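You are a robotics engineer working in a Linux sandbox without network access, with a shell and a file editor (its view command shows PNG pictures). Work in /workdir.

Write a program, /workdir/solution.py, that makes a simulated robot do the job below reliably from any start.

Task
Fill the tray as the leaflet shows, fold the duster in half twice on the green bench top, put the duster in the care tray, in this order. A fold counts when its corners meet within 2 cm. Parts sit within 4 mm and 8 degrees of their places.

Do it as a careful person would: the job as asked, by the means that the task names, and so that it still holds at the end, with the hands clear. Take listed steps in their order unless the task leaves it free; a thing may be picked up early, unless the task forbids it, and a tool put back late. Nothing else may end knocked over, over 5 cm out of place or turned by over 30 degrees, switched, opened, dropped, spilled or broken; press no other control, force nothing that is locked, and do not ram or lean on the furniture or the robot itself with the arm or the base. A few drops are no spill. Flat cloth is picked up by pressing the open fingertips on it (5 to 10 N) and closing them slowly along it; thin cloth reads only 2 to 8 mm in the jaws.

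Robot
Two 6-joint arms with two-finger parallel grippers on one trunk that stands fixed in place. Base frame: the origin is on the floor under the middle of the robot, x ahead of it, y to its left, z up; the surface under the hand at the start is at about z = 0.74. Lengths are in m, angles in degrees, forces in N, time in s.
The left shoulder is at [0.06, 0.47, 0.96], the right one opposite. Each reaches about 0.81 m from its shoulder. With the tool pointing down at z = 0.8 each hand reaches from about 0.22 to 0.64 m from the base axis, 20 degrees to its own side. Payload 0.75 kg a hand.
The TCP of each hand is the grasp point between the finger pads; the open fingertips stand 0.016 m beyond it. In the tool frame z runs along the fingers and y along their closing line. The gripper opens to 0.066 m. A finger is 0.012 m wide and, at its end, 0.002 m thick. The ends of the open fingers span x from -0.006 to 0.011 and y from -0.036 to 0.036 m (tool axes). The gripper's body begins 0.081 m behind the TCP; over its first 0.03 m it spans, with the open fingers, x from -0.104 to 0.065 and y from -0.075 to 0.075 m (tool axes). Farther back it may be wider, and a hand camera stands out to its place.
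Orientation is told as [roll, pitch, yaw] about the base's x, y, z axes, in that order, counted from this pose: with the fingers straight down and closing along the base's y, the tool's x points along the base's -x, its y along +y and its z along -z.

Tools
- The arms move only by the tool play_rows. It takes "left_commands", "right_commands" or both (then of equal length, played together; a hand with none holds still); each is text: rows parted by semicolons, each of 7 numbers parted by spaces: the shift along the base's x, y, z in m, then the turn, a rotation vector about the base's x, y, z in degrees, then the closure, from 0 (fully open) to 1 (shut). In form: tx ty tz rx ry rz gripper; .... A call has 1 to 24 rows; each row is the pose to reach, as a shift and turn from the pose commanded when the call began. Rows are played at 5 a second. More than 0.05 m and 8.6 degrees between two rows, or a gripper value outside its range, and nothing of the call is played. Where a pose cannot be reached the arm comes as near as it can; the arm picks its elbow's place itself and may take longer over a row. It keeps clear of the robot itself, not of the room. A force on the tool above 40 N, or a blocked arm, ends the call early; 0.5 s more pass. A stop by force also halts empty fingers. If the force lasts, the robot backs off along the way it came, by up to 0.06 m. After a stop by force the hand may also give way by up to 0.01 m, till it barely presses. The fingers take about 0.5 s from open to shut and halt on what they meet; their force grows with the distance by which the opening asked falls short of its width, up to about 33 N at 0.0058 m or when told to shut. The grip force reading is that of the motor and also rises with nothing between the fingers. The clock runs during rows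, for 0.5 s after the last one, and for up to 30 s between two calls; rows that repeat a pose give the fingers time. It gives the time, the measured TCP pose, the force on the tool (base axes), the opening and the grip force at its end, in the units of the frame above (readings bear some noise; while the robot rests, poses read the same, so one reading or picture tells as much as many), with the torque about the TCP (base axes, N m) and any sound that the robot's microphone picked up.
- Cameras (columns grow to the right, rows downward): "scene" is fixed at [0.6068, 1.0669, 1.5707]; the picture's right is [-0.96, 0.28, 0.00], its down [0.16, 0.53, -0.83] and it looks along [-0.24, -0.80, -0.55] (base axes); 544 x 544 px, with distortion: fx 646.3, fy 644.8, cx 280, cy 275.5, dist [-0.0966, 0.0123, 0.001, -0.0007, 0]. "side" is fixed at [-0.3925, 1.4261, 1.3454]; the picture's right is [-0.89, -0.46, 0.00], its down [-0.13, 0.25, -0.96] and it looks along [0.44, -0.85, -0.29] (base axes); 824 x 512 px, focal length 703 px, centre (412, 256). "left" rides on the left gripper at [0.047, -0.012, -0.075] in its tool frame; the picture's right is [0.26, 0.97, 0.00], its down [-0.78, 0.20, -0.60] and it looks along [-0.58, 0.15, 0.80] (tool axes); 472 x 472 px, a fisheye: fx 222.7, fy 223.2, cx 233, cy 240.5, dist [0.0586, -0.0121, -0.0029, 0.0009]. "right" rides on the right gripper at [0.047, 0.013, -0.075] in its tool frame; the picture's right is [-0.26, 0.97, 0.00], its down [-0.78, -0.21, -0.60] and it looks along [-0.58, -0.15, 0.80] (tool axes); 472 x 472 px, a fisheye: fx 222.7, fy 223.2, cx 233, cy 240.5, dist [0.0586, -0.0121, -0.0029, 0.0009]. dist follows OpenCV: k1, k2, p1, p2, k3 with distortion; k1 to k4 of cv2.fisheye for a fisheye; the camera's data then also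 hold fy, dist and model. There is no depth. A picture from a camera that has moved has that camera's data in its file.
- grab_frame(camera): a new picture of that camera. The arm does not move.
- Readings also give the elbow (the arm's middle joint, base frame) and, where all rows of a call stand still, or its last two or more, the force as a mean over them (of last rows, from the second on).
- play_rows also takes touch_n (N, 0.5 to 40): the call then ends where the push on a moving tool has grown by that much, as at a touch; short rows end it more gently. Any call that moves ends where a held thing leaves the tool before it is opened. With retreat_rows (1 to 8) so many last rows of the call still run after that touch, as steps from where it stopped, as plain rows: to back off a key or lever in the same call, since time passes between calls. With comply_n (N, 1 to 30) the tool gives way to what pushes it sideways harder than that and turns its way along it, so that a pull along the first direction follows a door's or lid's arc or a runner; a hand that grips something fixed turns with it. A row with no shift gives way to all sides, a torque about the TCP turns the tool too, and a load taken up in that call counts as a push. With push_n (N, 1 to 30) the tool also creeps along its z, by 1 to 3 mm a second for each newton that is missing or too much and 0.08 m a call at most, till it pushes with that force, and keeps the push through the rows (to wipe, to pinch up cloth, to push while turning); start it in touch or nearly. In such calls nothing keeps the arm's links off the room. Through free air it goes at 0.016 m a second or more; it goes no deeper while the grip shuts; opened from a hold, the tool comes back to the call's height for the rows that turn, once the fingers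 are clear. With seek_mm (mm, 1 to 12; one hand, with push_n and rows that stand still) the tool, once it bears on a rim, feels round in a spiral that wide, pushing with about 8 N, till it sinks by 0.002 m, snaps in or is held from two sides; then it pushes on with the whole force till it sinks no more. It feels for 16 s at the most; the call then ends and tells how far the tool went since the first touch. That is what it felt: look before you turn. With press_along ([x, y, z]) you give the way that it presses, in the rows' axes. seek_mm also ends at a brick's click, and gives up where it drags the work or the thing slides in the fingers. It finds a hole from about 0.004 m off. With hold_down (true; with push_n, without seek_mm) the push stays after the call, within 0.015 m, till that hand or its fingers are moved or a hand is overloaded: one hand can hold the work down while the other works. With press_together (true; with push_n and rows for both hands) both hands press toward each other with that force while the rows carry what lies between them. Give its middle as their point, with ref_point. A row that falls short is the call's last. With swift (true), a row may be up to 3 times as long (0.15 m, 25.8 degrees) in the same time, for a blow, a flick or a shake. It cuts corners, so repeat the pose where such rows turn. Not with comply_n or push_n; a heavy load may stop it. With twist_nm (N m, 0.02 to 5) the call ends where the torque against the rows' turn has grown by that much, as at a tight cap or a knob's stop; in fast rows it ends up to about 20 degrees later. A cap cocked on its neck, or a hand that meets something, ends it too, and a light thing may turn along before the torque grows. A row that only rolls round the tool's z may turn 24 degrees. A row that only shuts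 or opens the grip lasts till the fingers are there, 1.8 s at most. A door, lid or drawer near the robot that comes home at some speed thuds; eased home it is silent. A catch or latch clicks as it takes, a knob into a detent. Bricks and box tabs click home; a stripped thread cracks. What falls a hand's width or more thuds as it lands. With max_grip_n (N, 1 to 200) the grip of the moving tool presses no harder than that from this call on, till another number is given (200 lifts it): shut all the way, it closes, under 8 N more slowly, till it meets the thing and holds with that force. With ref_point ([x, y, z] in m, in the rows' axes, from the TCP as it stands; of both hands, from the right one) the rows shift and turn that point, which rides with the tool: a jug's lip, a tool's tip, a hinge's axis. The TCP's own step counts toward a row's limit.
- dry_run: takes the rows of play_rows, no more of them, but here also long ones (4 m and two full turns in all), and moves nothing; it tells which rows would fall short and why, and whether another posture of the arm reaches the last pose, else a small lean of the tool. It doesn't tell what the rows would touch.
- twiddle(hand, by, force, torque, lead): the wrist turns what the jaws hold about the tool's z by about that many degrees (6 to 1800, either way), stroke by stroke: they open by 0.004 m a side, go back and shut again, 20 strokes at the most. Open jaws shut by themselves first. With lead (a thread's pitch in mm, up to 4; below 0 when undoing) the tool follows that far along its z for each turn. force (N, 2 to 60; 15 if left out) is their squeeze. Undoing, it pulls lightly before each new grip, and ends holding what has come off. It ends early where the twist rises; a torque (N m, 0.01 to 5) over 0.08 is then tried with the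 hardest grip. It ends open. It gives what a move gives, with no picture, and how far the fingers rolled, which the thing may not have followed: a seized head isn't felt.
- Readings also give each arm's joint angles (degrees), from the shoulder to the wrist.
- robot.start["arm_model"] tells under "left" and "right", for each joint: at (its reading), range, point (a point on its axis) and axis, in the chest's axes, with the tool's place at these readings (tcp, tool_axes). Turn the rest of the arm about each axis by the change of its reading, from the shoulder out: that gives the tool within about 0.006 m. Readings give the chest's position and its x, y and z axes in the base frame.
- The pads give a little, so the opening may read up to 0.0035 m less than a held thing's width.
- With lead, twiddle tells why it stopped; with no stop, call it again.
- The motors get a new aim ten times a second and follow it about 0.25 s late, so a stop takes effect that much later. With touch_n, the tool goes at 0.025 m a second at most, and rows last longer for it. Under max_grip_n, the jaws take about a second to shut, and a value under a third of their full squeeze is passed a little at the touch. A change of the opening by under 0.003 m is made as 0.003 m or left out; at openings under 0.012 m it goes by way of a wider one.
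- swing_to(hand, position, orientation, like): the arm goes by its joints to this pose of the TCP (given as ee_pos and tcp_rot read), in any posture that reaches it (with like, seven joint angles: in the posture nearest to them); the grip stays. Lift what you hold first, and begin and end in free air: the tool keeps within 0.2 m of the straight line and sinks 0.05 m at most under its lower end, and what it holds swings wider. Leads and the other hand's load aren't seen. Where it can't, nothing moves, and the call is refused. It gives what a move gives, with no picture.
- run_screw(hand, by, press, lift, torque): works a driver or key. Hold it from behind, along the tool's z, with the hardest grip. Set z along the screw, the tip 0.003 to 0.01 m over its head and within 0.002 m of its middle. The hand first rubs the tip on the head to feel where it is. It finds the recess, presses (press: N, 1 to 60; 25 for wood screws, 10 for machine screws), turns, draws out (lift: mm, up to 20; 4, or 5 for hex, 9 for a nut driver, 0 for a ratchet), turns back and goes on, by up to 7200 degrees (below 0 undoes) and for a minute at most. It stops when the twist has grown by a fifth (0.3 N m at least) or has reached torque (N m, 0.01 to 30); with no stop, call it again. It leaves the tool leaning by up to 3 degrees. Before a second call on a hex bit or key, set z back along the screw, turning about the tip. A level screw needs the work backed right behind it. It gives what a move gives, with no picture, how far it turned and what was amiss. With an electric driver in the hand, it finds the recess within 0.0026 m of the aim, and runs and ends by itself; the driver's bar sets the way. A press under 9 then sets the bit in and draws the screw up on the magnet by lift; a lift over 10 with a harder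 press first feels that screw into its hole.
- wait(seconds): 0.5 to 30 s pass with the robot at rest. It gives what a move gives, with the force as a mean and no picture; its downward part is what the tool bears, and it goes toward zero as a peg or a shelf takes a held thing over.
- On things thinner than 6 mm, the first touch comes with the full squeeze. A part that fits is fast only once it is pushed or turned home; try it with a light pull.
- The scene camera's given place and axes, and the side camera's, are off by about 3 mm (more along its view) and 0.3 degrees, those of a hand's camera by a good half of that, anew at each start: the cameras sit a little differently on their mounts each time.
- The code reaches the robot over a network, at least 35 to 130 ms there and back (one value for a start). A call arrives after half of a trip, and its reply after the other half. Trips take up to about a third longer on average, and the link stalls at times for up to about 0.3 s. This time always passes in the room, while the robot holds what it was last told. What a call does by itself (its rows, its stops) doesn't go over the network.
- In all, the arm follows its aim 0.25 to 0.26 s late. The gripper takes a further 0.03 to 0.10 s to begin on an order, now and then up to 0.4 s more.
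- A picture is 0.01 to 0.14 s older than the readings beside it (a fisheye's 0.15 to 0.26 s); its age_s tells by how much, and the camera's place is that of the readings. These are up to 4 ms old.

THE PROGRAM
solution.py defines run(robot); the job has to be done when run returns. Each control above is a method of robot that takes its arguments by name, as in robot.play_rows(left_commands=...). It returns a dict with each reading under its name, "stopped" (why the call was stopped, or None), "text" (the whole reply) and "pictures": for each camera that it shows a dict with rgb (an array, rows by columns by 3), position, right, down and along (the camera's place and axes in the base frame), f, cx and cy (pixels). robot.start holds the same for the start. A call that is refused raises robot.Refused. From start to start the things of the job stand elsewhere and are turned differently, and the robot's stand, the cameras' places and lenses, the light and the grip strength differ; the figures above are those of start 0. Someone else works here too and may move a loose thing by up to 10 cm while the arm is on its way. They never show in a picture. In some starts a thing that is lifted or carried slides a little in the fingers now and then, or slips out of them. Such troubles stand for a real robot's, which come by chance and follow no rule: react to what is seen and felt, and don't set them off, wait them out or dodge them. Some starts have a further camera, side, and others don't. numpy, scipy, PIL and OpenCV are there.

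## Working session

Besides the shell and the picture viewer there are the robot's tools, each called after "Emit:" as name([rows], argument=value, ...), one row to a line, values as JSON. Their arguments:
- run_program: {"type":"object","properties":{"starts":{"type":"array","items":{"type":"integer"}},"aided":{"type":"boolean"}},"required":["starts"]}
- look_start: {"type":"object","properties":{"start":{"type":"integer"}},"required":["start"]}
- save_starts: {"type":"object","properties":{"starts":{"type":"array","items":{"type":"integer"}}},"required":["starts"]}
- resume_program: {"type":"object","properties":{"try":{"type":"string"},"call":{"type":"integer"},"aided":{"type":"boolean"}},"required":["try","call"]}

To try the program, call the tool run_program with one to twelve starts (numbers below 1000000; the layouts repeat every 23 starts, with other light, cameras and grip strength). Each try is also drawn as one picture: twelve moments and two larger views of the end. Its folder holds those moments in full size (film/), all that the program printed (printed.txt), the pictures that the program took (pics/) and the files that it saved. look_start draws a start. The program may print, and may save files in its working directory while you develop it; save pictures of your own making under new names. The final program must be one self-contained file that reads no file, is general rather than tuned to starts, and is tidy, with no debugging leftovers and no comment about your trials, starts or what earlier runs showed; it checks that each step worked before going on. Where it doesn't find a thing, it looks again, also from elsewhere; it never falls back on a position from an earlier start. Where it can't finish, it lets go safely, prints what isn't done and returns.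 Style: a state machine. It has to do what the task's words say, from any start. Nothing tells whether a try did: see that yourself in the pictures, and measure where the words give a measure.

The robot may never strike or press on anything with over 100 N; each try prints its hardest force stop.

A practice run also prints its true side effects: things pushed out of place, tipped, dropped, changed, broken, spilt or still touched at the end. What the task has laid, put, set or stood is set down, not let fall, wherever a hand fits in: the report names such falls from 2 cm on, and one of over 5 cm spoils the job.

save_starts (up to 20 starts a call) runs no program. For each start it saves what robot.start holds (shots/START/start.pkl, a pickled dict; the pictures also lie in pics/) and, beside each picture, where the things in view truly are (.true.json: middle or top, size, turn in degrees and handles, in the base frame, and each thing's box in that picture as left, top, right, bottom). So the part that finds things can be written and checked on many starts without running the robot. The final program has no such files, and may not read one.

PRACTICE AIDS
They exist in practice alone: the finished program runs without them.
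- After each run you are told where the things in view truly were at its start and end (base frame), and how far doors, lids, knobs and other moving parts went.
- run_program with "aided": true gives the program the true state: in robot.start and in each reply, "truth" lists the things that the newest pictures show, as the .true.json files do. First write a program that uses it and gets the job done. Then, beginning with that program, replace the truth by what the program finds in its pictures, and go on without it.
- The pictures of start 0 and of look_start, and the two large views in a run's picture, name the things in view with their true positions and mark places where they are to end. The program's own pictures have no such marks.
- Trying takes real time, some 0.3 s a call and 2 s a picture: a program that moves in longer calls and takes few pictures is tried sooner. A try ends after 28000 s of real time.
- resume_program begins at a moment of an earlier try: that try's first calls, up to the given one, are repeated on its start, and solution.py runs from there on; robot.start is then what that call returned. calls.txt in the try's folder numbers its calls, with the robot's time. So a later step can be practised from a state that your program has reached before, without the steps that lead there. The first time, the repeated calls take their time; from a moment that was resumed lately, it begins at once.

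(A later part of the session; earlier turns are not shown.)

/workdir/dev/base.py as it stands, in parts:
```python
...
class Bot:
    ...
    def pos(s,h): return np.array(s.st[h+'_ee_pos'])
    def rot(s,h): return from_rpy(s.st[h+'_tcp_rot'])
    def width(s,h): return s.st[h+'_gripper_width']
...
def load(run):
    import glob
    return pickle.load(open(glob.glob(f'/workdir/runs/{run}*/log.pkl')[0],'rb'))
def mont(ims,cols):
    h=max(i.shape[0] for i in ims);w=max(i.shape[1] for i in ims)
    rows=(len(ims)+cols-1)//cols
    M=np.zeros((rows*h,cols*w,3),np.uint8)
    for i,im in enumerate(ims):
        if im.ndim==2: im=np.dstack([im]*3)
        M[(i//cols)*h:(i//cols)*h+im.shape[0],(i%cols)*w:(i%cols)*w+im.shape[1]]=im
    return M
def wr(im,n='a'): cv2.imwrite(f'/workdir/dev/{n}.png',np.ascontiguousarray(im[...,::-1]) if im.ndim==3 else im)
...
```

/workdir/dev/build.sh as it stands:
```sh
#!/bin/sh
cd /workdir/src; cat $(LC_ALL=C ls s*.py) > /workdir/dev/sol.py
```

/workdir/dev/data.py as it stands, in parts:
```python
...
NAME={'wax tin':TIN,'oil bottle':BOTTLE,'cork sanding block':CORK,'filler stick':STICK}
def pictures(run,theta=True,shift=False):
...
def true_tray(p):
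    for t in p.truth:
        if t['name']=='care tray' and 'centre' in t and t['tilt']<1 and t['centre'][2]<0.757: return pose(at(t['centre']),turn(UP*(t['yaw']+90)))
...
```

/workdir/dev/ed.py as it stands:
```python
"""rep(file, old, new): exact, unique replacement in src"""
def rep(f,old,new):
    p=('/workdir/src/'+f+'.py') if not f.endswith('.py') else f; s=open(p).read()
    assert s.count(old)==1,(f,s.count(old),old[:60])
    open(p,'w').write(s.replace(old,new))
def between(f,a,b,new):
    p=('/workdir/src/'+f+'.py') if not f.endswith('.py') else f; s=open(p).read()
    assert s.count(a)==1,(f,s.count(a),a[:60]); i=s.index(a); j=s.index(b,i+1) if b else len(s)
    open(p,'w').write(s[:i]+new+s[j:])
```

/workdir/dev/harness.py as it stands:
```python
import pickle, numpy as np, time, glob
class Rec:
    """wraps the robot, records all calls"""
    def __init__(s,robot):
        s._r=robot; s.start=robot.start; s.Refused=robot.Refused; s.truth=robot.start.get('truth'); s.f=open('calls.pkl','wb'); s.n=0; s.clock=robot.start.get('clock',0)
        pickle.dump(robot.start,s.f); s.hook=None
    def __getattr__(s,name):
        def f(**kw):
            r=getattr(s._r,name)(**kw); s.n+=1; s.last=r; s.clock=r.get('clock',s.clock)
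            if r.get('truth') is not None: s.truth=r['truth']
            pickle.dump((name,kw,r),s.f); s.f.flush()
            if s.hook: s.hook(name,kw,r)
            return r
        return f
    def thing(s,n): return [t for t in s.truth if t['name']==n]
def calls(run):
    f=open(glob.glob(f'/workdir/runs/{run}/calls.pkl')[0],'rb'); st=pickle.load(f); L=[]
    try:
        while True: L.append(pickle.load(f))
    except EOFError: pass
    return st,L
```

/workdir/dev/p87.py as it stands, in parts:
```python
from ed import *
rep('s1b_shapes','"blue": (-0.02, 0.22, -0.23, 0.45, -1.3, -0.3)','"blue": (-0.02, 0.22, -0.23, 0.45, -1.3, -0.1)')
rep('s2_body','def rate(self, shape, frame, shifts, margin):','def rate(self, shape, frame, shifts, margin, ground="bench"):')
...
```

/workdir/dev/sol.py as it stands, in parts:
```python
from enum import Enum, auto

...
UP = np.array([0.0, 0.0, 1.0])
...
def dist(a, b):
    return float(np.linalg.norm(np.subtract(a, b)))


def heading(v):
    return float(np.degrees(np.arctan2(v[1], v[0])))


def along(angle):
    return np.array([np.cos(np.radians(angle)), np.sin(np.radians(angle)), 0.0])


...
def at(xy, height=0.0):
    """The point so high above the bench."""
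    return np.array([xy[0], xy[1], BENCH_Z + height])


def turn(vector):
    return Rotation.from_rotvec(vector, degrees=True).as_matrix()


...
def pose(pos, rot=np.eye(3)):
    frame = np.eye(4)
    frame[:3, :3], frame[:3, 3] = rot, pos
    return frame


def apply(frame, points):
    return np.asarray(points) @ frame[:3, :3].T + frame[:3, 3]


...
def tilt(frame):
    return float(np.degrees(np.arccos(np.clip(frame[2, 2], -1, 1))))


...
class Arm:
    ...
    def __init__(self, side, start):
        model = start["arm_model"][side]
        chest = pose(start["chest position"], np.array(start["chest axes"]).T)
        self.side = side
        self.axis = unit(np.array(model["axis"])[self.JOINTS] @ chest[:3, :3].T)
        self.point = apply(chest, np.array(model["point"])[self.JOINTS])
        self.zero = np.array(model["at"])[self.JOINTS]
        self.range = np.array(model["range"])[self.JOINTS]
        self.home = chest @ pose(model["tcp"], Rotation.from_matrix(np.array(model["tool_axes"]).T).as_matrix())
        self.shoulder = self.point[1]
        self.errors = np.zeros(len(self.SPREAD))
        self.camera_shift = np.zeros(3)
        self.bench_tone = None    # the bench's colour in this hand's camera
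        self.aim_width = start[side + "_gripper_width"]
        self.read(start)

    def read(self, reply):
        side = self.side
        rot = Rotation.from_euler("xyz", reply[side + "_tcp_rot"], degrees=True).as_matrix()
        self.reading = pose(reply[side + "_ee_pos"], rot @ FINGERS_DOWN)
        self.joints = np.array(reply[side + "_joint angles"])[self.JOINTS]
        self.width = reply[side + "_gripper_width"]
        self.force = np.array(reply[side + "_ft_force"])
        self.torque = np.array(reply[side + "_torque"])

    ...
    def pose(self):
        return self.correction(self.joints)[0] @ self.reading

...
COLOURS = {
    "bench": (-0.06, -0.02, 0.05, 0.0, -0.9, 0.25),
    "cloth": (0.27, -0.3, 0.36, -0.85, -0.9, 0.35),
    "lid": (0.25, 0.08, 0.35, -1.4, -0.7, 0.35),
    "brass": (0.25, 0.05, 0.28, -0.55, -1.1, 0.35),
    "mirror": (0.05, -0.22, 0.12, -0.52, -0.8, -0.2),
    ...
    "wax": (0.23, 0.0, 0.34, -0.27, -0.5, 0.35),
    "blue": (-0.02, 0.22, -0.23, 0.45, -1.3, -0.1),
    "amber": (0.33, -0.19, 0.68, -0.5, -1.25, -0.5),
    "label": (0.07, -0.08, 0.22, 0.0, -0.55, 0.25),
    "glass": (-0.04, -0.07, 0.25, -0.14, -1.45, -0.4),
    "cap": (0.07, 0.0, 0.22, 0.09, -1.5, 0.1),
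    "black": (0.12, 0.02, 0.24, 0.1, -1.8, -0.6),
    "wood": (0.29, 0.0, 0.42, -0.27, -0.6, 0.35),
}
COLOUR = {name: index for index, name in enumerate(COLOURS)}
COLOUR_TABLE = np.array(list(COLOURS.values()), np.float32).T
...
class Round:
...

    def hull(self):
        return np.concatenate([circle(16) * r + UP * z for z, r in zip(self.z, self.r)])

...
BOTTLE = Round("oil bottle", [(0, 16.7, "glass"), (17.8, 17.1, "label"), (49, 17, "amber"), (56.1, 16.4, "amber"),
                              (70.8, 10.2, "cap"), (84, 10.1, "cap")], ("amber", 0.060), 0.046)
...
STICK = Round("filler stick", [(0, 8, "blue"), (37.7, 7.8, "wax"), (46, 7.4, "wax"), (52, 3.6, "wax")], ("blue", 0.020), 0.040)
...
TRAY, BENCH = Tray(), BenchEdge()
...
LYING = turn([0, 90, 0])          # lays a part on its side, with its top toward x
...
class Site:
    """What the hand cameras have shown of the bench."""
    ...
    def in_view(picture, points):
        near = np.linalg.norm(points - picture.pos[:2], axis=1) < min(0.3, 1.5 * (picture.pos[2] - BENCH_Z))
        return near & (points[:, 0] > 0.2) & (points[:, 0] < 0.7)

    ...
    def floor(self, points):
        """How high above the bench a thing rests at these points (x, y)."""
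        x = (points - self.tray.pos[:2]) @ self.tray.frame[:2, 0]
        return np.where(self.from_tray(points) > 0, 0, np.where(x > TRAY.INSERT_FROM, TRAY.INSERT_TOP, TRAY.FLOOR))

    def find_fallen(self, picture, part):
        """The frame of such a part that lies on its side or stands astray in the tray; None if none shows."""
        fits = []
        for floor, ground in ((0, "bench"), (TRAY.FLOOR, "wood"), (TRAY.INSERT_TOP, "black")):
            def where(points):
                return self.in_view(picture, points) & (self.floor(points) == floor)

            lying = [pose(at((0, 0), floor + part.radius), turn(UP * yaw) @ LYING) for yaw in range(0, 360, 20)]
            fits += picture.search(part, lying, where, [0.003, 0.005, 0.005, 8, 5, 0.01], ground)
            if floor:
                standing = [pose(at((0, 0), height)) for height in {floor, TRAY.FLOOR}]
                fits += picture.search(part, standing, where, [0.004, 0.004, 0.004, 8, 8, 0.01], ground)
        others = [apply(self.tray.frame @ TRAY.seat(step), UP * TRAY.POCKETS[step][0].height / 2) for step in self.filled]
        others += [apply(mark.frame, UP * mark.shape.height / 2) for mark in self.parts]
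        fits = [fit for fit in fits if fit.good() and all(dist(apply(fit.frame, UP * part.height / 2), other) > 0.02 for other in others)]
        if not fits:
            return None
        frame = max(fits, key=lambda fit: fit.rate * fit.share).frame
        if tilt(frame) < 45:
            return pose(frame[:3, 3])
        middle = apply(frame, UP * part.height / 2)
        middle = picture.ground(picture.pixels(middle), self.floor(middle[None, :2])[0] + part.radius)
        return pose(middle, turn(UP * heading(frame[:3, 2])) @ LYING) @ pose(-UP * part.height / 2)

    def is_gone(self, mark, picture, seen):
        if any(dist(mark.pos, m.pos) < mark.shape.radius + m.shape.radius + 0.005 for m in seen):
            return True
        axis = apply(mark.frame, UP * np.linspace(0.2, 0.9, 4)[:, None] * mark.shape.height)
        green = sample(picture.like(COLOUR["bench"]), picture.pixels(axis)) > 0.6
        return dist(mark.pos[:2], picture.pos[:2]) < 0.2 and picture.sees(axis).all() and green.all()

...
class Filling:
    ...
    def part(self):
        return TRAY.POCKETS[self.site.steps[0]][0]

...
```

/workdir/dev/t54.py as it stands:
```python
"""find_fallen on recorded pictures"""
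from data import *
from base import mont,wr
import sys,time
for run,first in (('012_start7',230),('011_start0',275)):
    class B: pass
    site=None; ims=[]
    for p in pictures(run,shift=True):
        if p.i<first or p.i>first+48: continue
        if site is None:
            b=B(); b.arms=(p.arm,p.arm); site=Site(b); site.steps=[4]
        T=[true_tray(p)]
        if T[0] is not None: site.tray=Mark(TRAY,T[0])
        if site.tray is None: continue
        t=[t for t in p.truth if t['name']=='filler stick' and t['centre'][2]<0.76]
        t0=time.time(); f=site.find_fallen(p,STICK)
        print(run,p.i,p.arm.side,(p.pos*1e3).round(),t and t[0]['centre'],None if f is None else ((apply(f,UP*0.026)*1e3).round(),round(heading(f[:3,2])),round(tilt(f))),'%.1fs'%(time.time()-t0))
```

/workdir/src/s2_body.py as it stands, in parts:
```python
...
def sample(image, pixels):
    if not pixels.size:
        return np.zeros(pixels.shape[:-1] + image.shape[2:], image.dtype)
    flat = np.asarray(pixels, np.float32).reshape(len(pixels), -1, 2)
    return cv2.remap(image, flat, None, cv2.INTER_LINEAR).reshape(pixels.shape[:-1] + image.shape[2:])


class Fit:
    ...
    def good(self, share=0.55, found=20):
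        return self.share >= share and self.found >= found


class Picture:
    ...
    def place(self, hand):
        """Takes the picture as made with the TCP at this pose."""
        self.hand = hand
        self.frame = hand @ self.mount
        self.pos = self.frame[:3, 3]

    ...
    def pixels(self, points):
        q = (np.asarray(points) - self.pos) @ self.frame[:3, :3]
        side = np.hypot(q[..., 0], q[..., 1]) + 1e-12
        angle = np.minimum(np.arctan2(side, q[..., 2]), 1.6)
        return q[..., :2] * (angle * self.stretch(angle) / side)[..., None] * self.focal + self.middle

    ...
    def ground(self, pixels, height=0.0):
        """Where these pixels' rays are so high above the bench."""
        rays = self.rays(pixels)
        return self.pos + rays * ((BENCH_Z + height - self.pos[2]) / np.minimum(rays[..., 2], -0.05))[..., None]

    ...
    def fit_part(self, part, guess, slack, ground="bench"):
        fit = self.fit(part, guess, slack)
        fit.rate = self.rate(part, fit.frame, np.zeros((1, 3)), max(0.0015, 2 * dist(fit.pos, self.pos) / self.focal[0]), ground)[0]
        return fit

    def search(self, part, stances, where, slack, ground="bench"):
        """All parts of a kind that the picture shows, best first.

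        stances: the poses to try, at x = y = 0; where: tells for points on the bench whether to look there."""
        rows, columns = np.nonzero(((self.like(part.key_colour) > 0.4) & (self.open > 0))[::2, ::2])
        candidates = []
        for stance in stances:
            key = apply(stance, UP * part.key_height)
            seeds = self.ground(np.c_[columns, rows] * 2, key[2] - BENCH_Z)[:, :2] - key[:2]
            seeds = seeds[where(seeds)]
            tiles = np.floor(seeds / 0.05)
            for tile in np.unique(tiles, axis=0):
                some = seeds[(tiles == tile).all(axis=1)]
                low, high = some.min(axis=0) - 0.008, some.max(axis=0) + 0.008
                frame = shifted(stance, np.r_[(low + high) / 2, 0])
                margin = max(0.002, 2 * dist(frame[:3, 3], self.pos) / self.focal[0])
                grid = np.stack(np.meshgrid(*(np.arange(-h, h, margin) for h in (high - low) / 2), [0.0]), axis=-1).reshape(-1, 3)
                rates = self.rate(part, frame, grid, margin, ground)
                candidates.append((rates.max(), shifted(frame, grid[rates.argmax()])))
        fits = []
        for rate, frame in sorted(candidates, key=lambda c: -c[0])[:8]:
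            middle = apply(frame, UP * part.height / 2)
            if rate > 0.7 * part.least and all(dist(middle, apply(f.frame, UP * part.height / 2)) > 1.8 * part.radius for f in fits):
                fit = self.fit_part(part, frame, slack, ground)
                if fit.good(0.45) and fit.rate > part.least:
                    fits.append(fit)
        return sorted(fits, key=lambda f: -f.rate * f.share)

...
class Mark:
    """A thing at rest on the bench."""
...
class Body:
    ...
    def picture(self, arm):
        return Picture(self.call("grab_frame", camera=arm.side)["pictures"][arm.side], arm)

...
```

```bash
cd /workdir/runs; for s in 25 33 35 29; do echo "== $s"; awk '/DROP \([134]/{g=1} g{print} g&&/SPREAD/{exit}' 084_start$s/log.txt | grep -v "come_down\|see_load\|is_seated\|in pocket" | cut -c1-190 | awk 'NR<=34'; done
```

```text
== 25
177 260 DROP (3, 'bench', 0.5)
179 269 SETBACK the filler stick slipped out of the fingers
179 269 REGROUP
182 272 CHOOSE
182 272 SEARCH
183 272    find_fallen [366.6305 139.9956 748.    ] heading -38 tilt 90
183 272 RETRIEVE
187 277    find_fallen [366.0367 139.8199 748.    ] heading -40 tilt 90
192 286    seize left yaw -40 lean 35 width 14.4
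193 287 RELAY
193 287    free_spot [300.  30. 740.] tilt 0
194 290 SETBACK left hand out of reach, approached as far as the arm can: row 13 (row 13: the arm can't take that pose from this posture; short by 0.007 m and 5.0 deg
194 290 REGROUP
195 291 RELAY
195 291    free_spot [300.  30. 740.] tilt 0
196 292 SETBACK left hand out of reach, approached as far as the arm can: row 1 (row 1: the arm can't take that pose from this posture; short by 0.004 m and 5.0 degre
196 292 REGROUP
197 293 RELAY
197 293    free_spot [300.  30. 740.] tilt 0
198 294 SETBACK left hand out of reach, approached as far as the arm can: row 1 (row 1: the arm can't take that pose from this posture; short by 0.004 m and 6.0 degre
198 294 REGROUP
199 294 RELAY
199 294    free_spot [300.  30. 740.] tilt 0
200 295 SETBACK left hand out of reach, approached as far as the arm can: row 1 (row 1: the arm can't take that pose from this posture; short by 0.004 m and 5.0 degre
200 295 REGROUP
201 296 RELAY
201 296    free_spot [300.  30. 740.] tilt 0
202 297 SETBACK left hand out of reach, approached as far as the arm can: row 1 (row 1: the arm can't take that pose from this posture; short by 0.004 m and 5.0 degre
202 297 REGROUP
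203 298 RELAY
203 298    free_spot [300.  30. 740.] tilt 0
204 298 SETBACK left hand out of reach, approached as far as the arm can: row 1 (row 1: the arm can't take that pose from this posture; short by 0.004 m and 5.0 degre
204 298 REGROUP
205 299 RELAY
== 33
282 488 DROP (4, 'bench', 0.6)
284 493 SETBACK the filler stick slipped out of the fingers
284 493 REGROUP
287 497 CHOOSE
287 497 SEARCH
288 497    find_fallen [314.9032  13.5118 748.    ] heading -58 tilt 90
288 497 RETRIEVE
293 509    find_fallen [315.4994  12.1796 748.    ] heading -58 tilt 90
299 520    seize right yaw -58 lean 35 width 14.6
300 522 RELAY
300 522    free_spot [300. -80. 740.] tilt 0
301 526 SETBACK right hand out of reach, approached as far as the arm can: row 15 (row 15: the arm can't take that pose from this posture; short by 0.004 m and 5.0 de
301 526 REGROUP
302 526 RELAY
302 526    free_spot [300. -80. 740.] tilt 0
303 527 SETBACK right hand out of reach, approached as far as the arm can: row 1 (row 1: the arm can't take that pose from this posture; short by 0.003 m and 6.0 degr
303 527 REGROUP
304 528 RELAY
304 528    free_spot [300. -80. 740.] tilt 0
305 529 SETBACK right hand out of reach, approached as far as the arm can: row 1 (row 1: the arm can't take that pose from this posture; short by 0.003 m and 6.0 degr
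305 529 REGROUP
306 530 RELAY
306 530    free_spot [300. -80. 740.] tilt 0
307 531 SETBACK right hand out of reach, approached as far as the arm can: row 1 (row 1: the arm can't take that pose from this posture; short by 0.003 m and 6.0 degr
307 531 REGROUP
308 532 RELAY
308 532    free_spot [300. -80. 740.] tilt 0
309 533 SETBACK right hand out of reach, approached as far as the arm can: row 1 (row 1: the arm can't take that pose from this posture; short by 0.003 m and 6.0 degr
309 533 REGROUP
310 534 RELAY
310 534    free_spot [300. -80. 740.] tilt 0
311 535 SETBACK right hand out of reach, approached as far as the arm can: row 1 (row 1: the arm can't take that pose from this posture; short by 0.003 m and 6.0 degr
311 535 REGROUP
312 536 RELAY
== 35
237 352 DROP (4, 'tray', 0.95)
240 367 SETBACK the filler stick slipped out of the fingers
240 367 REGROUP
243 370 CHOOSE
243 370 SEARCH
246 373    find_fallen [ 464.8182 -427.5889  752.    ] heading -9 tilt 90
246 373 RETRIEVE
250 377 CHOOSE
250 377 SEARCH
253 380    find_fallen [ 464.7908 -427.4728  752.    ] heading -6 tilt 90
253 380 RETRIEVE
257 384 CHOOSE
257 384 SEARCH
260 387    find_fallen [ 464.6125 -427.5904  752.    ] heading -9 tilt 90
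260 387 RETRIEVE
264 391 CHOOSE
264 391 SEARCH
267 394    find_fallen [ 464.8684 -426.7541  752.    ] heading -3 tilt 90
267 394 RETRIEVE
271 398 CHOOSE
271 398 SEARCH
274 401    find_fallen [ 464.6969 -427.2963  752.    ] heading -8 tilt 90
274 401 RETRIEVE
278 406 CHOOSE
278 406 SEARCH
281 409    find_fallen [ 464.4937 -426.8936  752.    ] heading -6 tilt 90
281 409 RETRIEVE
285 413 CHOOSE
285 413 SEARCH
288 415    find_fallen [ 450.3391 -426.1227  752.    ] heading 175 tilt 90
288 415 RETRIEVE
292 420 CHOOSE
292 420 SEARCH
295 423    find_fallen [ 465.1207 -427.3508  752.    ] heading -7 tilt 90
== 29
87 130 DROP (1, 'bench', 0.5)
89 139 SETBACK the oil bottle slipped out of the fingers
89 139 REGROUP
92 142 CHOOSE
92 142 SEARCH
93 142    find_fallen [343.275   99.5212 757.1   ] heading -88 tilt 90
93 142 RETRIEVE
97 147 CHOOSE
97 147 SEARCH
106 161    find_fallen [342.1398 118.456  757.1   ] heading 97 tilt 90
106 161 RETRIEVE
110 170    find_fallen [343.0574  99.4847 757.1   ] heading -87 tilt 90
114 179 CHOOSE
114 179 SEARCH
123 192    find_fallen [342.7176 100.5501 757.1   ] heading -81 tilt 90
123 192 RETRIEVE
127 197    find_fallen [342.378  117.9534 757.1   ] heading 95 tilt 90
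131 205    find_fallen [342.9957  99.8339 757.1   ] heading -87 tilt 90
135 213 CHOOSE
135 213 SEARCH
155 248    find_fallen [342.7875  99.6461 757.1   ] heading -86 tilt 90
155 248 RETRIEVE
160 258 CHOOSE
160 258 SEARCH
167 268    find_fallen [342.7357 101.2297 757.1   ] heading -87 tilt 90
167 268 RETRIEVE
171 273 CHOOSE
171 273 SEARCH
182 291    find_fallen [343.3318  99.5959 757.1   ] heading -87 tilt 90
182 291 RETRIEVE
186 296 CHOOSE
186 296 SEARCH
193 306    find_fallen [345.2108 101.7863 757.1   ] heading -92 tilt 90
193 306 RETRIEVE
```

```bash
cd /workdir/dev; cat > t56.py <<'E'
from data import *
import sys
np.set_printoptions(precision=0,suppress=True,linewidth=200)
ims=[]
for run,ids in (('084_start35',(249,256)),('084_start29',(96,109,113,159)),('084_start31',())):
  for p in pictures(run,shift=True,theta=False):
    if p.i in ids or (run.endswith('31') and p.i>90 and p.arm.side=='right' and len(ims)<8 and dist(p.pos[:2],[0.43,-0.33])<0.15 and p.i>125):
        im=p.rgb.astype(np.uint8).copy(); cv2.putText(im,'%s %d'%(run[-2:],p.i),(3,20),0,0.7,(255,0,255),2); ims.append(im)
print(len(ims))
from base import mont,wr
wr(mont([cv2.resize(i,(375,375),interpolation=cv2.INTER_AREA) for i in ims],4))
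for run,ids in (('084_start25',(191,192,193,194)),('084_start33',(298,299,300,301))):
    st,L=calls(run)
    for i in ids:
        r=L[i][2]; h='left' if run.endswith('25') else 'right'; print(run,i,np.array(r[h+'_ee_pos'])*1e3,r[h+'_tcp_rot'],r[h+'_joint angles'])
print(st['arm_model']['left']['range'],st['arm_model']['right']['range'])
E
python t56.py; grep -n "DROP" ../runs/084_start31/log.txt
```

```text
8
084_start25 191 [375. 132. 758.] [-0.4, 35.4, -41.8] [45.8, 65.7, 0.0, 45.5, 2.8, 104.2, 3.9]
084_start25 192 [373. 135. 793.] [-0.2, 37.0, -41.7] [45.8, 62.3, 0.0, 46.0, 2.8, 108.6, 4.1]
084_start25 193 [307.  50. 877.] [-1.5, -42.3, -59.2] [58.9, 15.4, 0.0, 118.6, 24.8, 4.2, -25.1]
084_start25 194 [307.  50. 877.] [-1.5, -42.4, -59.1] [58.9, 15.3, 0.0, 118.8, 25.0, 3.9, -25.2]
084_start33 298 [328.   0. 762.] [-3.3, 38.0, -64.3] [47.7, 48.7, 0.0, 81.7, 50.7, 49.9, 76.7]
084_start33 299 [327.  -0. 798.] [-4.6, 37.5, -65.1] [47.7, 44.5, 0.0, 81.7, 47.5, 53.3, 82.0]
084_start33 300 [315. -72. 815.] [23.0, -28.5, 15.5] [57.4, 22.8, 0.0, 119.3, -3.8, 1.8, 39.7]
084_start33 301 [314. -72. 832.] [23.1, -29.0, 15.5] [57.6, 20.1, 0.0, 119.4, -6.1, 4.1, 42.1]
[[-175.0, 175.0], [-104.0, 70.0], [0.0, 0.0], [2.0, 178.0], [-175.0, 175.0], [-105.0, 126.0], [-175.0, 175.0]] [[-175.0, 175.0], [-104.0, 70.0], [0.0, 0.0], [2.0, 178.0], [-175.0, 175.0], [-105.0, 126.0], [-175.0, 175.0]]
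44:109 161 DROP (1, 'tray', 0.8)
```

View /workdir/dev/a.png

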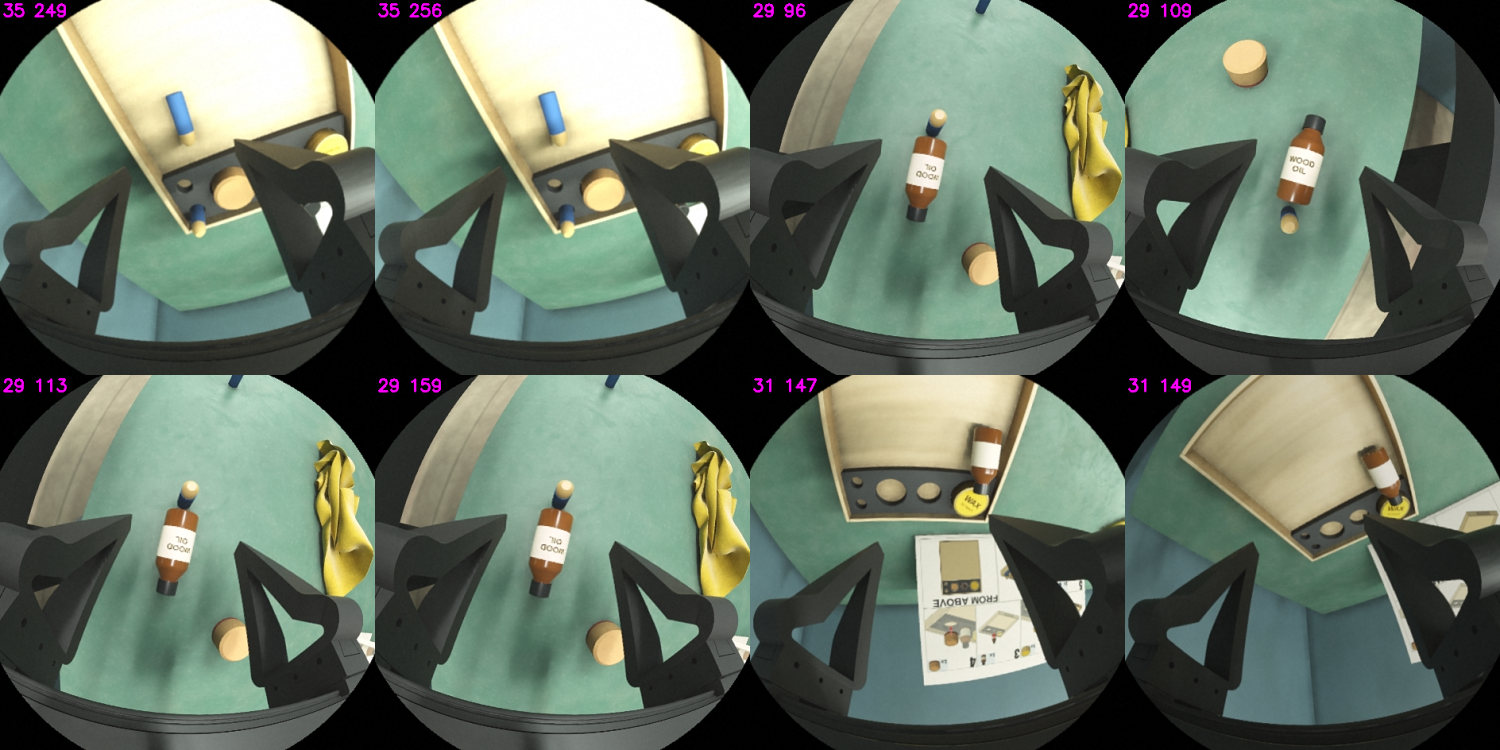

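```bash
cd /workdir/dev; cat > t57.py <<'E'
from data import *
np.set_printoptions(precision=2,suppress=True,linewidth=200)
for run,ids,name in (('084_start29',(92,96,109,113,159),'oil bottle'),('084_start35',(249,),'filler stick'),('084_start31',(147,149),'oil bottle')):
  th=pickle.load(open(f'/workdir/runs/{run}/cal.pkl','rb')) if not run.endswith('31') else None
  for p in pictures(run,shift=True,theta=False):
    if th: p.arm.errors=th[p.arm.side][0]; p.place(p.arm.pose)
    if p.i in ids:
        t=min([t for t in p.truth if t['name']==name],key=lambda t:t['centre'][2]); print(p.i,{k:v for k,v in t.items() if k in('centre','tilt','yaw','axis')})
        d=along(-87) if run.endswith('29') else along(-6)
        s=[-0.035,-0.03,-0.02,0,0.011,0.02,0.035] if name[0]=='o' else [-0.02,0,0.018]
        if th: print(sample(p.tones,p.pixels(np.array(t['centre'])+np.outer(s,d)+UP*0.01)).T)
E
python t57.py
```

```text
92 {'centre': [0.342, 0.102, 0.757], 'yaw': -177.0, 'tilt': 90}
[[ 0.58  0.54  0.26  0.29  0.39  0.67  0.22]
 [-0.24 -0.18  0.1   0.04  0.01 -0.35  0.11]
 [-0.46 -0.34  0.36  0.12 -0.02 -0.81 -0.5 ]]
96 {'centre': [0.342, 0.102, 0.757], 'yaw': -177.0, 'tilt': 90}
[[ 0.61  0.58  0.27  0.27  0.36  0.67  0.2 ]
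 [-0.32 -0.28  0.09  0.03  0.01 -0.41  0.11]
 [-0.59 -0.52  0.28  0.03 -0.05 -0.87 -0.81]]
109 {'centre': [0.342, 0.102, 0.757], 'yaw': -177.0, 'tilt': 90}
[[ 0.56  0.61  0.25  0.28  0.35  0.7   0.2 ]
 [-0.2  -0.29  0.09  0.06  0.03 -0.47  0.11]
 [-0.6  -0.57  0.34  0.12  0.13 -0.63 -0.51]]
113 {'centre': [0.342, 0.102, 0.757], 'yaw': -177.0, 'tilt': 90}
[[ 0.62  0.6   0.23  0.27  0.37  0.67  0.21]
 [-0.34 -0.32  0.1   0.05  0.01 -0.41  0.1 ]
 [-0.61 -0.53  0.28  0.02 -0.1  -0.84 -0.73]]
159 {'centre': [0.342, 0.102, 0.757], 'yaw': -177.0, 'tilt': 90}
[[ 0.64  0.6   0.25  0.27  0.39  0.67  0.19]
 [-0.37 -0.31  0.09  0.03 -0.02 -0.4   0.09]
 [-0.66 -0.53  0.28  0.04 -0.18 -0.89 -0.83]]
249 {'centre': [0.456, -0.437, 0.752], 'yaw': 82.0, 'tilt': 90}
[[ 0.33  0.35  0.36]
 [-0.05 -0.08 -0.14]
 [ 0.38  0.23 -0.24]]
147 {'centre': [0.472, -0.299, 0.773], 'yaw': 98.0, 'tilt': 71}
149 {'centre': [0.472, -0.299, 0.773], 'yaw': 98.0, 'tilt': 71}
```

```bash
cd /workdir/dev; cat > p89.py <<'E'
from ed import *
rep('s1b_shapes','''    "blue": (-0.02, 0.22, -0.23, 0.45, -1.3, -0.1),
''','''    "blue": (-0.02, 0.22, -0.23, 0.45, -1.3, -0.3),
    "lit blue": (-0.06, 0.22, -0.23, 0.47, -1.1, 0.3),
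''')
rep('s1b_shapes','''    "label": (0.07, -0.08, 0.22, 0.0, -0.55, 0.25),
    "glass": (-0.04, -0.07, 0.25, -0.14, -1.45, -0.4),
''','''    "lit amber": (0.4, -0.15, 0.7, -0.45, -1.25, -0.3),
    "label": (0.07, -0.08, 0.22, 0.0, -0.55, 0.25),
    "lit label": (0.15, -0.02, 0.3, 0.08, -0.5, 0.5),
    "glass": (-0.04, -0.07, 0.25, -0.14, -1.45, -0.4),
    "lit glass": (0.2, -0.1, 0.65, -0.35, -1.3, -0.3),
''')
rep('s1b_shapes','''    def hull(self):
''','''    def lit(self):
        """The part as it looks when it lies on its side, facing the light."""
        names, other = list(COLOURS), copy(self)
        other.key_colour, *other.colours = [COLOUR.get("lit " + names[colour], colour) for colour in [self.key_colour] + self.colours]
        return other

    def hull(self):
''')
rep('s1_core','from enum import','from copy import copy\nfrom enum import')
between('s3_site','            lying = [pose(at((0, 0), floor + part.radius)','            if floor:','''            leans = (0, 18, -18) if floor and part is BOTTLE else (0,)
            lying = [pose(at((0, 0), floor + part.radius + abs(lean) / 2000), turn(UP * yaw) @ turn([0, 90 - lean, 0])) @ pose(-UP * part.height / 2)
                     for yaw in range(0, 360, 20) for lean in leans]
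            fits += picture.search(part.lit(), lying, where, [0.003, 0.005, 0.005, 8, 5, 0.01], ground)
''')
between('s3_site','        middle = apply(frame, UP * part.height / 2)\n        middle = picture.ground','    def is_gone','''        middle, lean = apply(frame, UP * part.height / 2), 90 - tilt(frame)
        lean *= part is BOTTLE and abs(lean) > 9 and self.floor(middle[None, :2])[0] > 0
        height = self.floor(middle[None, :2])[0] * (not lean) + part.radius + (TRAY.FLOOR + part.height / 2 * abs(np.sin(np.radians(lean)))) * bool(lean)
        middle = picture.ground(picture.pixels(middle), height)
        return pose(middle, turn(UP * heading(frame[:3, 2])) @ turn([0, 90 - lean, 0])) @ pose(-UP * part.height / 2)

''')
E
python p89.py; sh build.sh; cat > t58.py <<'E'
"""find_fallen on recorded pictures"""
from data import *
import sys,time
np.set_printoptions(precision=0,suppress=True,linewidth=200)
for run,first,last,step in (('084_start29',90,200,1),('084_start35',241,262,4),('084_start31',112,175,1),('084_start25',180,190,3),('011_start0',290,322,4)):
    site=None; name={1:'oil bottle'}.get(step,'filler stick'); part=NAME[name]; out=[]; T=None
    try: th=pickle.load(open(f'/workdir/runs/{run}/cal.pkl','rb'))
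    except: th=None
    for p in pictures(run,shift=True):
        if th: p.arm.errors=th[p.arm.side][0]; p.place(p.arm.pose)
        T=true_tray(p) if true_tray(p) is not None else T
        if p.i<first or p.i>last or T is None: continue
        b=type('B',(),{})(); b.arms=(p.arm,p.arm); site=Site(b); site.steps=list(range(step,5)); site.tray=Mark(TRAY,T)
        t=[t for t in p.truth if t['name']==name and t['tilt']>45]
        t0=time.time(); f=site.find_fallen(p,part)
        if t and site.in_view(p,np.array([t[0]['centre'][:2]]))[0] or f is not None: out.append('%d:%s'%(p.i,'-' if f is None else '%s h%.0f t%.0f %.1fs'%((apply(f,UP*part.height/2)-(t[0]['centre'] if t else 0))*1e3,heading(f[:3,2]),tilt(f),time.time()-t0)))
    print(run,' | '.join(out))
E
python t58.py
```

```text
084_start29 91:[ 2. -3.  0.] h-88 t90 0.5s | 92:[ 2. -3.  0.] h-88 t90 0.5s | 96:[ 2. -3.  0.] h-87 t90 0.8s | 97:[ 2. -3.  0.] h-87 t90 0.8s | 103:- | 105:[ 3. -1.  0.] h-86 t90 0.3s | 109:[ 1. -2.  0.] h-87 t90 0.7s | 113:[ 2. -3.  0.] h-87 t90 0.8s | 114:[ 2. -3.  0.] h-87 t90 0.7s | 118:- | 120:[ 2. -3.  0.] h-87 t90 0.3s | 122:- | 126:[ 2. -3.  0.] h-87 t90 0.8s | 130:[ 1. -2.  0.] h-87 t90 0.6s | 134:[ 2. -3.  0.] h-87 t90 0.8s | 135:[ 2. -3.  0.] h-87 t90 0.8s | 141:- | 143:[ 2. -1.  0.] h-87 t90 0.4s | 145:[ 2. -3.  0.] h-87 t90 0.5s | 147:- | 154:[ 1. -3.  0.] h-86 t90 0.6s | 159:[ 2. -3.  0.] h-87 t90 0.9s | 160:[ 2. -3.  0.] h-87 t90 0.9s | 164:- | 166:[ 1. -2.  0.] h-87 t90 0.4s | 170:[ 2. -3.  0.] h-87 t90 0.8s | 171:[ 2. -3.  0.] h-87 t90 0.9s | 177:- | 179:[ 2. -1.  0.] h-87 t90 0.3s | 181:[ 2. -3.  0.] h-87 t90 0.5s | 185:[ 2. -4.  0.] h-87 t90 0.8s | 186:[ 2. -4.  0.] h-87 t90 0.9s | 188:- | 190:- | 192:[ 2. -2.  0.] h-87 t90 0.4s | 196:[ 2. -4.  0.] h-87 t90 0.9s | 197:[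 2. -4.  0.] h-87 t90 0.9s
084_start35 242:- | 243:- | 245:[-6. 12.  0.] h176 t90 0.4s | 249:- | 250:- | 252:[-7. 11.  0.] h175 t90 0.3s | 256:- | 257:- | 259:[ 8. 10.  0.] h-9 t90 0.3s
084_start31 114:[2. 2. 5.] h4 t66 8.6s | 115:[2. 2. 5.] h4 t66 8.6s | 117:- | 119:[7. 6. 4.] h4 t67 6.4s | 121:[14. 19.  3.] h3 t70 1.1s | 123:- | 125:[9. 6. 3.] h4 t69 6.4s | 127:- | 143:- | 144:- | 147:[4. 0. 2.] h-0 t71 7.5s | 149:- | 153:[12. 17.  0.] h-1 t73 1.5s | 155:[12.  6.  4.] h4 t68 4.8s | 157:[ 1. -2.  2.] h3 t71 4.1s | 173:- | 174:-
084_start25 181:[ 6. -0.  0.] h-39 t90 0.4s | 182:[ 6. -0.  0.] h-39 t90 0.4s | 186:[ 5. -1.  0.] h-40 t90 0.4s
011_start0 294:[-16.   1.   0.] h178 t90 0.2s | 296:[1. 0. 0.] h-6 t90 0.2s | 299:[-16.   1.   0.] h175 t90 0.2s | 319:[-0.  1.  0.] h-2 t90 0.2s | 321:[-17.   2.   0.] h175 t90 0.5s
```

```bash
cd /workdir/dev; cat > p90.py <<'E'
from ed import *
rep('s2_body','''            if rate > 0.7 * part.least and all(dist(middle, apply(f.frame, UP * part.height / 2)) > 1.8 * part.radius for f in fits):
''','''            known = any(dist(middle, apply(f.frame, UP * part.height / 2)) < 1.8 * part.radius and f.frame[:3, 2] @ frame[:3, 2] > 0 for f in fits)
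            if rate > 0.7 * part.least and not known:
''')
E
python p90.py; sh build.sh; cat > t57.py <<'E'
from data import *
np.set_printoptions(precision=2,suppress=True,linewidth=200)
for run,ids in (('084_start35',(242,245,249)),('011_start0',(294,299,321))):
  th=pickle.load(open(f'/workdir/runs/{run}/cal.pkl','rb')) if run[1]=='8' else None
  for p in pictures(run,shift=True):
    if th: p.arm.errors=th[p.arm.side][0]; p.place(p.arm.pose)
    if p.i in ids:
        t=min([t for t in p.truth if t['name']=='filler stick'],key=lambda t:t['centre'][2]); c=np.array(t['centre'])+([0.008,0.01,0] if th else 0)
        print(p.i,sample(p.tones,p.pixels(c+np.array([[-0.02,0,0.005],[0,0,0.005],[0.018,0,0.004],[0,0.018,-0.008],[-0.04,0,-0.008]]))).ravel())
        part=STICK.lit(); part.least=0.1
        lying=[pose(at((0,0),TRAY.FLOOR+STICK.radius),turn(UP*y)@LYING)@pose(-UP*0.026) for y in range(0,360,20)]
        fits=p.search(part,lying,lambda q: np.linalg.norm(q-c[:2],axis=1)<0.05,[0.003,0.005,0.005,8,5,0.01],'wood')
        print('   ',[(round(heading(f.frame[:3,2])),round(float(f.rate),2),round(f.share,2),f.found) for f in fits])
E
python t57.py
```

```text
242 [-0.12  0.47 -0.02 -0.13  0.46  0.03  0.31 -0.17  0.43  0.28  0.01  0.46  0.28  0.07  0.46]
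    [(-6, 0.42, 0.89, 96)]
245 [-0.17  0.39 -0.28 -0.18  0.38 -0.18  0.36 -0.34  0.21  0.32 -0.19  0.27  0.27 -0.15  0.38]
    [(-9, 0.75, 0.92, 97), (176, 0.75, 0.71, 76)]
249 [-0.14  0.48  0.   -0.14  0.46  0.08  0.38 -0.23  0.3   0.29  0.06  0.45  0.29  0.07  0.45]
    [(-6, 0.42, 0.94, 102), (174, 0.28, 0.65, 69)]
294 [-0.14  0.45 -0.47 -0.18  0.46 -0.33  0.36 -0.22  0.11  0.32 -0.12  0.03  0.32 -0.11  0.09]
    [(178, 0.62, 0.76, 74), (99, 0.58, 0.48, 32)]
299 [-0.16  0.32 -0.14 -0.17  0.31 -0.03  0.35 -0.32  0.4   0.31 -0.2   0.46  0.31 -0.21  0.46]
    [(175, 0.69, 0.74, 78), (-5, 0.55, 0.88, 95)]
321 [-0.15  0.47 -0.23 -0.17  0.44 -0.01  0.36 -0.22  0.42  0.32 -0.08  0.44  0.33 -0.09  0.4 ]
    [(175, 0.61, 0.68, 71), (-3, 0.53, 0.77, 83)]
```

```bash
cd /workdir/dev; cat > p91.py <<'E'
from ed import *
rep('s2_body','''            known = any(dist(middle, apply(f.frame, UP * part.height / 2)) < 1.8 * part.radius and f.frame[:3, 2] @ frame[:3, 2] > 0 for f in fits)
            if rate > 0.7 * part.least and not known:
''','''            if rate > 0.7 * part.least and all(dist(middle, apply(f.frame, UP * part.height / 2)) > 1.8 * part.radius for f in fits):
''')
rep('s1b_shapes','''    "wood": (0.29, 0.0, 0.42, -0.27, -0.6, 0.35),
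''','''    "wood": (0.29, 0.0, 0.42, -0.27, -0.6, 0.35),
    "lit wood": (0.27, 0.06, 0.38, -0.25, -0.6, 0.5),
''')
rep('s3_site','(TRAY.FLOOR, "wood")','(TRAY.FLOOR, "lit wood")')
rep('s3_site','''            fits += picture.search(part.lit(), lying, where, [0.003, 0.005, 0.005, 8, 5, 0.01], ground)
''','''            slack, reverse = [0.003, 0.005, 0.005, 8, 5, 0.01], pose(2 * UP * part.key_height, turn([180, 0, 0]))
            for fit in picture.search(part.lit(), lying, where, slack, ground):
                fits += [fit, picture.fit_part(fit.shape, fit.frame @ reverse, slack, ground)]
''')
rep('s3_site','if fit.good() and all(dist(apply(fit.frame','if fit.good() and fit.rate > 0.3 and all(dist(apply(fit.frame')
rep('s3_site','max(fits, key=lambda fit: fit.rate * fit.share).frame','max(fits, key=lambda fit: fit.rate * fit.share ** 4).frame')
E
python p91.py; sh build.sh; python t58.py | cut -c1-700; python t54.py | grep -c array
```

```text
084_start29 91:[ 2. -3.  0.] h-88 t90 0.5s | 92:[ 2. -3.  0.] h-88 t90 0.6s | 96:[ 2. -3.  0.] h-87 t90 0.8s | 97:[ 2. -3.  0.] h-87 t90 0.8s | 103:- | 105:[ 3. -1.  0.] h-86 t90 0.4s | 109:[ 1. -2.  0.] h-87 t90 0.7s | 113:[ 2. -3.  0.] h-87 t90 0.8s | 114:[ 2. -3.  0.] h-87 t90 0.8s | 118:- | 120:[ 2. -3.  0.] h-87 t90 0.4s | 122:- | 126:[ 2. -3.  0.] h-87 t90 0.8s | 130:[ 1. -2.  0.] h-87 t90 0.7s | 134:[ 2. -3.  0.] h-87 t90 0.8s | 135:[ 2. -3.  0.] h-87 t90 0.9s | 141:- | 143:[ 2. -1.  0.] h-87 t90 0.4s | 145:[ 2. -3.  0.] h-87 t90 0.5s | 147:- | 154:[ 1. -3.  0.] h-86 t90 0.5s | 159:[ 2. -3.  0.] h-87 t90 0.8s | 160:[ 2. -3.  0.] h-87 t90 0.8s | 164:- | 166:[ 1. -2.  0.] h-87 t90 0.4s 
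084_start35 242:- | 243:- | 245:[ 8. 10.  0.] h-8 t90 0.4s | 249:- | 250:- | 252:[ 8. 10.  0.] h-9 t90 0.3s | 256:- | 257:- | 259:[ 8. 10.  0.] h-9 t90 0.3s
084_start31 114:[2. 2. 5.] h4 t66 9.1s | 115:[2. 2. 5.] h4 t66 9.6s | 117:- | 119:[7. 6. 4.] h4 t67 6.8s | 121:[14. 19.  3.] h3 t70 1.1s | 123:- | 125:[9. 6. 3.] h4 t69 7.4s | 127:- | 143:- | 144:- | 147:[4. 0. 2.] h-0 t71 7.7s | 149:- | 153:[12. 17.  0.] h-1 t73 1.6s | 155:[12.  6.  4.] h4 t68 4.7s | 157:[ 0. -2.  2.] h4 t70 4.3s | 173:- | 174:-
084_start25 181:[ 6. -0.  0.] h-39 t90 0.4s | 182:[ 6. -0.  0.] h-39 t90 0.4s | 186:[ 5. -1.  0.] h-40 t90 0.5s
011_start0 294:[-16.   1.   0.] h178 t90 0.2s | 296:[1. 0. 0.] h-7 t90 0.2s | 299:[ 1. -0.  0.] h-7 t90 0.2s | 319:[-0.  0.  0.] h-5 t90 0.2s | 321:[-0.  0.  0.] h-5 t90 0.5s
17
```

```bash
cd /workdir/runs; for s in 34 26; do echo "== $s"; grep -B7 -A3 "SETBACK.*out of reach" 084_start$s/log.txt | grep -v "come_down\|TRUE" | cut -c1-230 | head -14; done; echo; for s in 27 32; do grep "   look\|draw_apart" 084_start$s/log.txt | grep -v TRUE | cut -c1-130 | tail -18; done
```

```text
== 34
346 530    stretch span 318 of 320 pull 9.6 widths 1.4 1.9 GAPS 31:39
353 545 SPREAD
359 550    look area 0.40 stray 30 fit 164 sides [246. 250.   2. 347.] diag [348. 251.] front 227 quad [ 264. -163.  411.   17.  321.  102.  200.  203.] GAPS 31:28
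359 550    choose_pair most 320 forth
359 550 HANG
360 553    press [381.   2.]-42/24 [ 256. -132.]-18/24
361 555 SETBACK right hand out of reach, approached as far as the arm can: row 4 (row 4: the arm would meet the robot's body; short by 0.008 m and 0.0 degrees)
361 555 RECOVER
363 558 SPREAD
369 564    look area 0.40 stray 31 fit 159 sides [246. 266.  16. 365.] diag [361. 279.] front 227 quad [ 265. -162.  411.   17.  317.  105.  197.  206.] GAPS 31:28
369 564    choose_pair most 320 forth
369 564 HANG
370 566    press [381.   2.]-42/24 [ 255. -133.]-14/24
371 568 SETBACK right hand out of reach, approached as far as the arm can: row 3 (row 3: the arm would meet the robot's body; short by 0.007 m and 0.0 degrees)
== 26
554 903      stop stopped in row 3 (left hand): the force on the tool changed by as much as was asked; the commanded pose now li
555 904      stop stopped in row 3 (left hand): the force on the tool changed by as much as was asked; the commanded pose now li
556 905      stop stopped in row 3 (left hand): the force on the tool changed by as much as was asked; the commanded pose now li
557 907      stop stopped in row 3 (left hand): the force on the tool changed by as much as was asked; the commanded pose now li
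558 908      stop stopped in row 3 (left hand): the force on the tool changed by as much as was asked; the commanded pose now li
559 908    stretch span 152 of 320 pull -2.5 widths 2.0 2.3 GAPS 
561 915 SETBACK left hand out of reach, approached as far as the arm can: row 4 (row 4: the arm would meet the robot's body; short by 0.003 m and 0.0 degrees)
561 915 RECOVER
564 919 SPREAD

405 620    look area 0.20 stray 19 fit 201 sides [ 24. 249.  95. 181.] diag [252. 186.] front 231 quad [536. 110. 619.  84. 557. 3
431 674    look area 0.42 stray 40 fit 180 sides [108. 325.   4. 304.] diag [304. 326.] front 231 quad [ 236.  -27.  386. -113.  4
461 730    look area 0.59 stray 21 fit 164 sides [113. 240. 227. 277.] diag [275. 331.] front 231 quad [ 239. -122.  350. -179.  4
491 786    look area 0.91 stray 13 fit 65 sides [282. 206. 294. 286.] diag [388. 365.] front 231 quad [ 267. -169.  542.  -97.  55
524 841    look area 1.04 stray 3 fit 14 sides [292. 287. 289. 299.] diag [407. 418.] front 231 quad [ 236. -149.  532. -152.  530
532 855    draw_apart 6
535 857    look area 1.05 stray 3 fit 12 sides [290. 292. 291. 297.] diag [409. 418.] front 231 quad [ 239. -148.  534. -154.  534
543 871    draw_apart 4
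546 874    look area 1.05 stray 2 fit 13 sides [291. 294. 291. 299.] diag [411. 419.] front 231 quad [ 237. -151.  533. -158.  536
550 882    draw_apart 2
553 884    look area 1.05 stray 3 fit 13 sides [292. 292. 292. 295.] diag [410. 419.] front 231 quad [ 238. -150.  533. -160.  539
582 933    look area 1.04 stray 3 fit 12 sides [285. 296. 289. 297.] diag [410. 416.] front 231 quad [ 249. -139.  541. -146.  541
589 945    draw_apart 3
592 948    look area 1.05 stray 3 fit 12 sides [288. 296. 291. 297.] diag [413. 416.] front 231 quad [ 251. -141.  546. -148.  549
620 998    look area 0.53 stray 4 fit 13 sides [137. 294. 144. 299.] diag [330. 327.] front 231 quad [ 282. -154.  429. -153.  437
456 739    draw_apart 16
459 742    look area 1.01 stray 9 fit 8 sides [278. 286. 280. 287.] diag [388. 411.] front 232 quad [ 264. -102.  556. -138.  582.
466 753    draw_apart 22
469 756    look area 1.03 stray 8 fit 10 sides [277. 289. 286. 290.] diag [401. 407.] front 232 quad [ 269. -107.  561. -135.  595
496 809    look area 1.03 stray 11 fit 10 sides [277. 288. 278. 292.] diag [396. 406.] front 232 quad [ 251. -121.  543. -145.  57
504 823    draw_apart 13
507 826    look area 1.02 stray 9 fit 8 sides [279. 284. 282. 289.] diag [392. 410.] front 232 quad [ 256. -120.  551. -140.  571.
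514 838    draw_apart 18
517 840    look area 1.02 stray 11 fit 10 sides [277. 289. 280. 288.] diag [398. 404.] front 232 quad [ 264. -118.  553. -141.  58
552 899    look area 1.00 stray 9 fit 11 sides [280. 285. 283. 282.] diag [391. 407.] front 232 quad [ 236. -154.  513. -157.  525
559 910    draw_apart 16
562 913    look area 1.01 stray 14 fit 10 sides [278. 289. 280. 286.] diag [395. 405.] front 232 quad [ 242. -144.  520. -152.  53
570 926    draw_apart 12
573 929    look area 1.02 stray 8 fit 7 sides [279. 287. 279. 287.] diag [393. 408.] front 232 quad [ 239. -146.  530. -150.  536.
580 940    draw_apart 16
583 943    look area 1.02 stray 8 fit 9 sides [281. 289. 282. 285.] diag [398. 405.] front 232 quad [ 244. -143.  534. -149.  547.
609 989    look area 1.04 stray 7 fit 11 sides [281. 294. 287. 289.] diag [403. 411.] front 232 quad [ 251. -128.  544. -142.  558
617 1002    draw_apart 9
```

```bash
cd /workdir/dev; python t43.py 084s32:402 084s32:413 084s32:423 084s32:448 084s32:468 084s32:495 084s32:516 084s32:551 084s32:582 084s32:608 084s27:523 084s27:552
```

```text
(no output)
```

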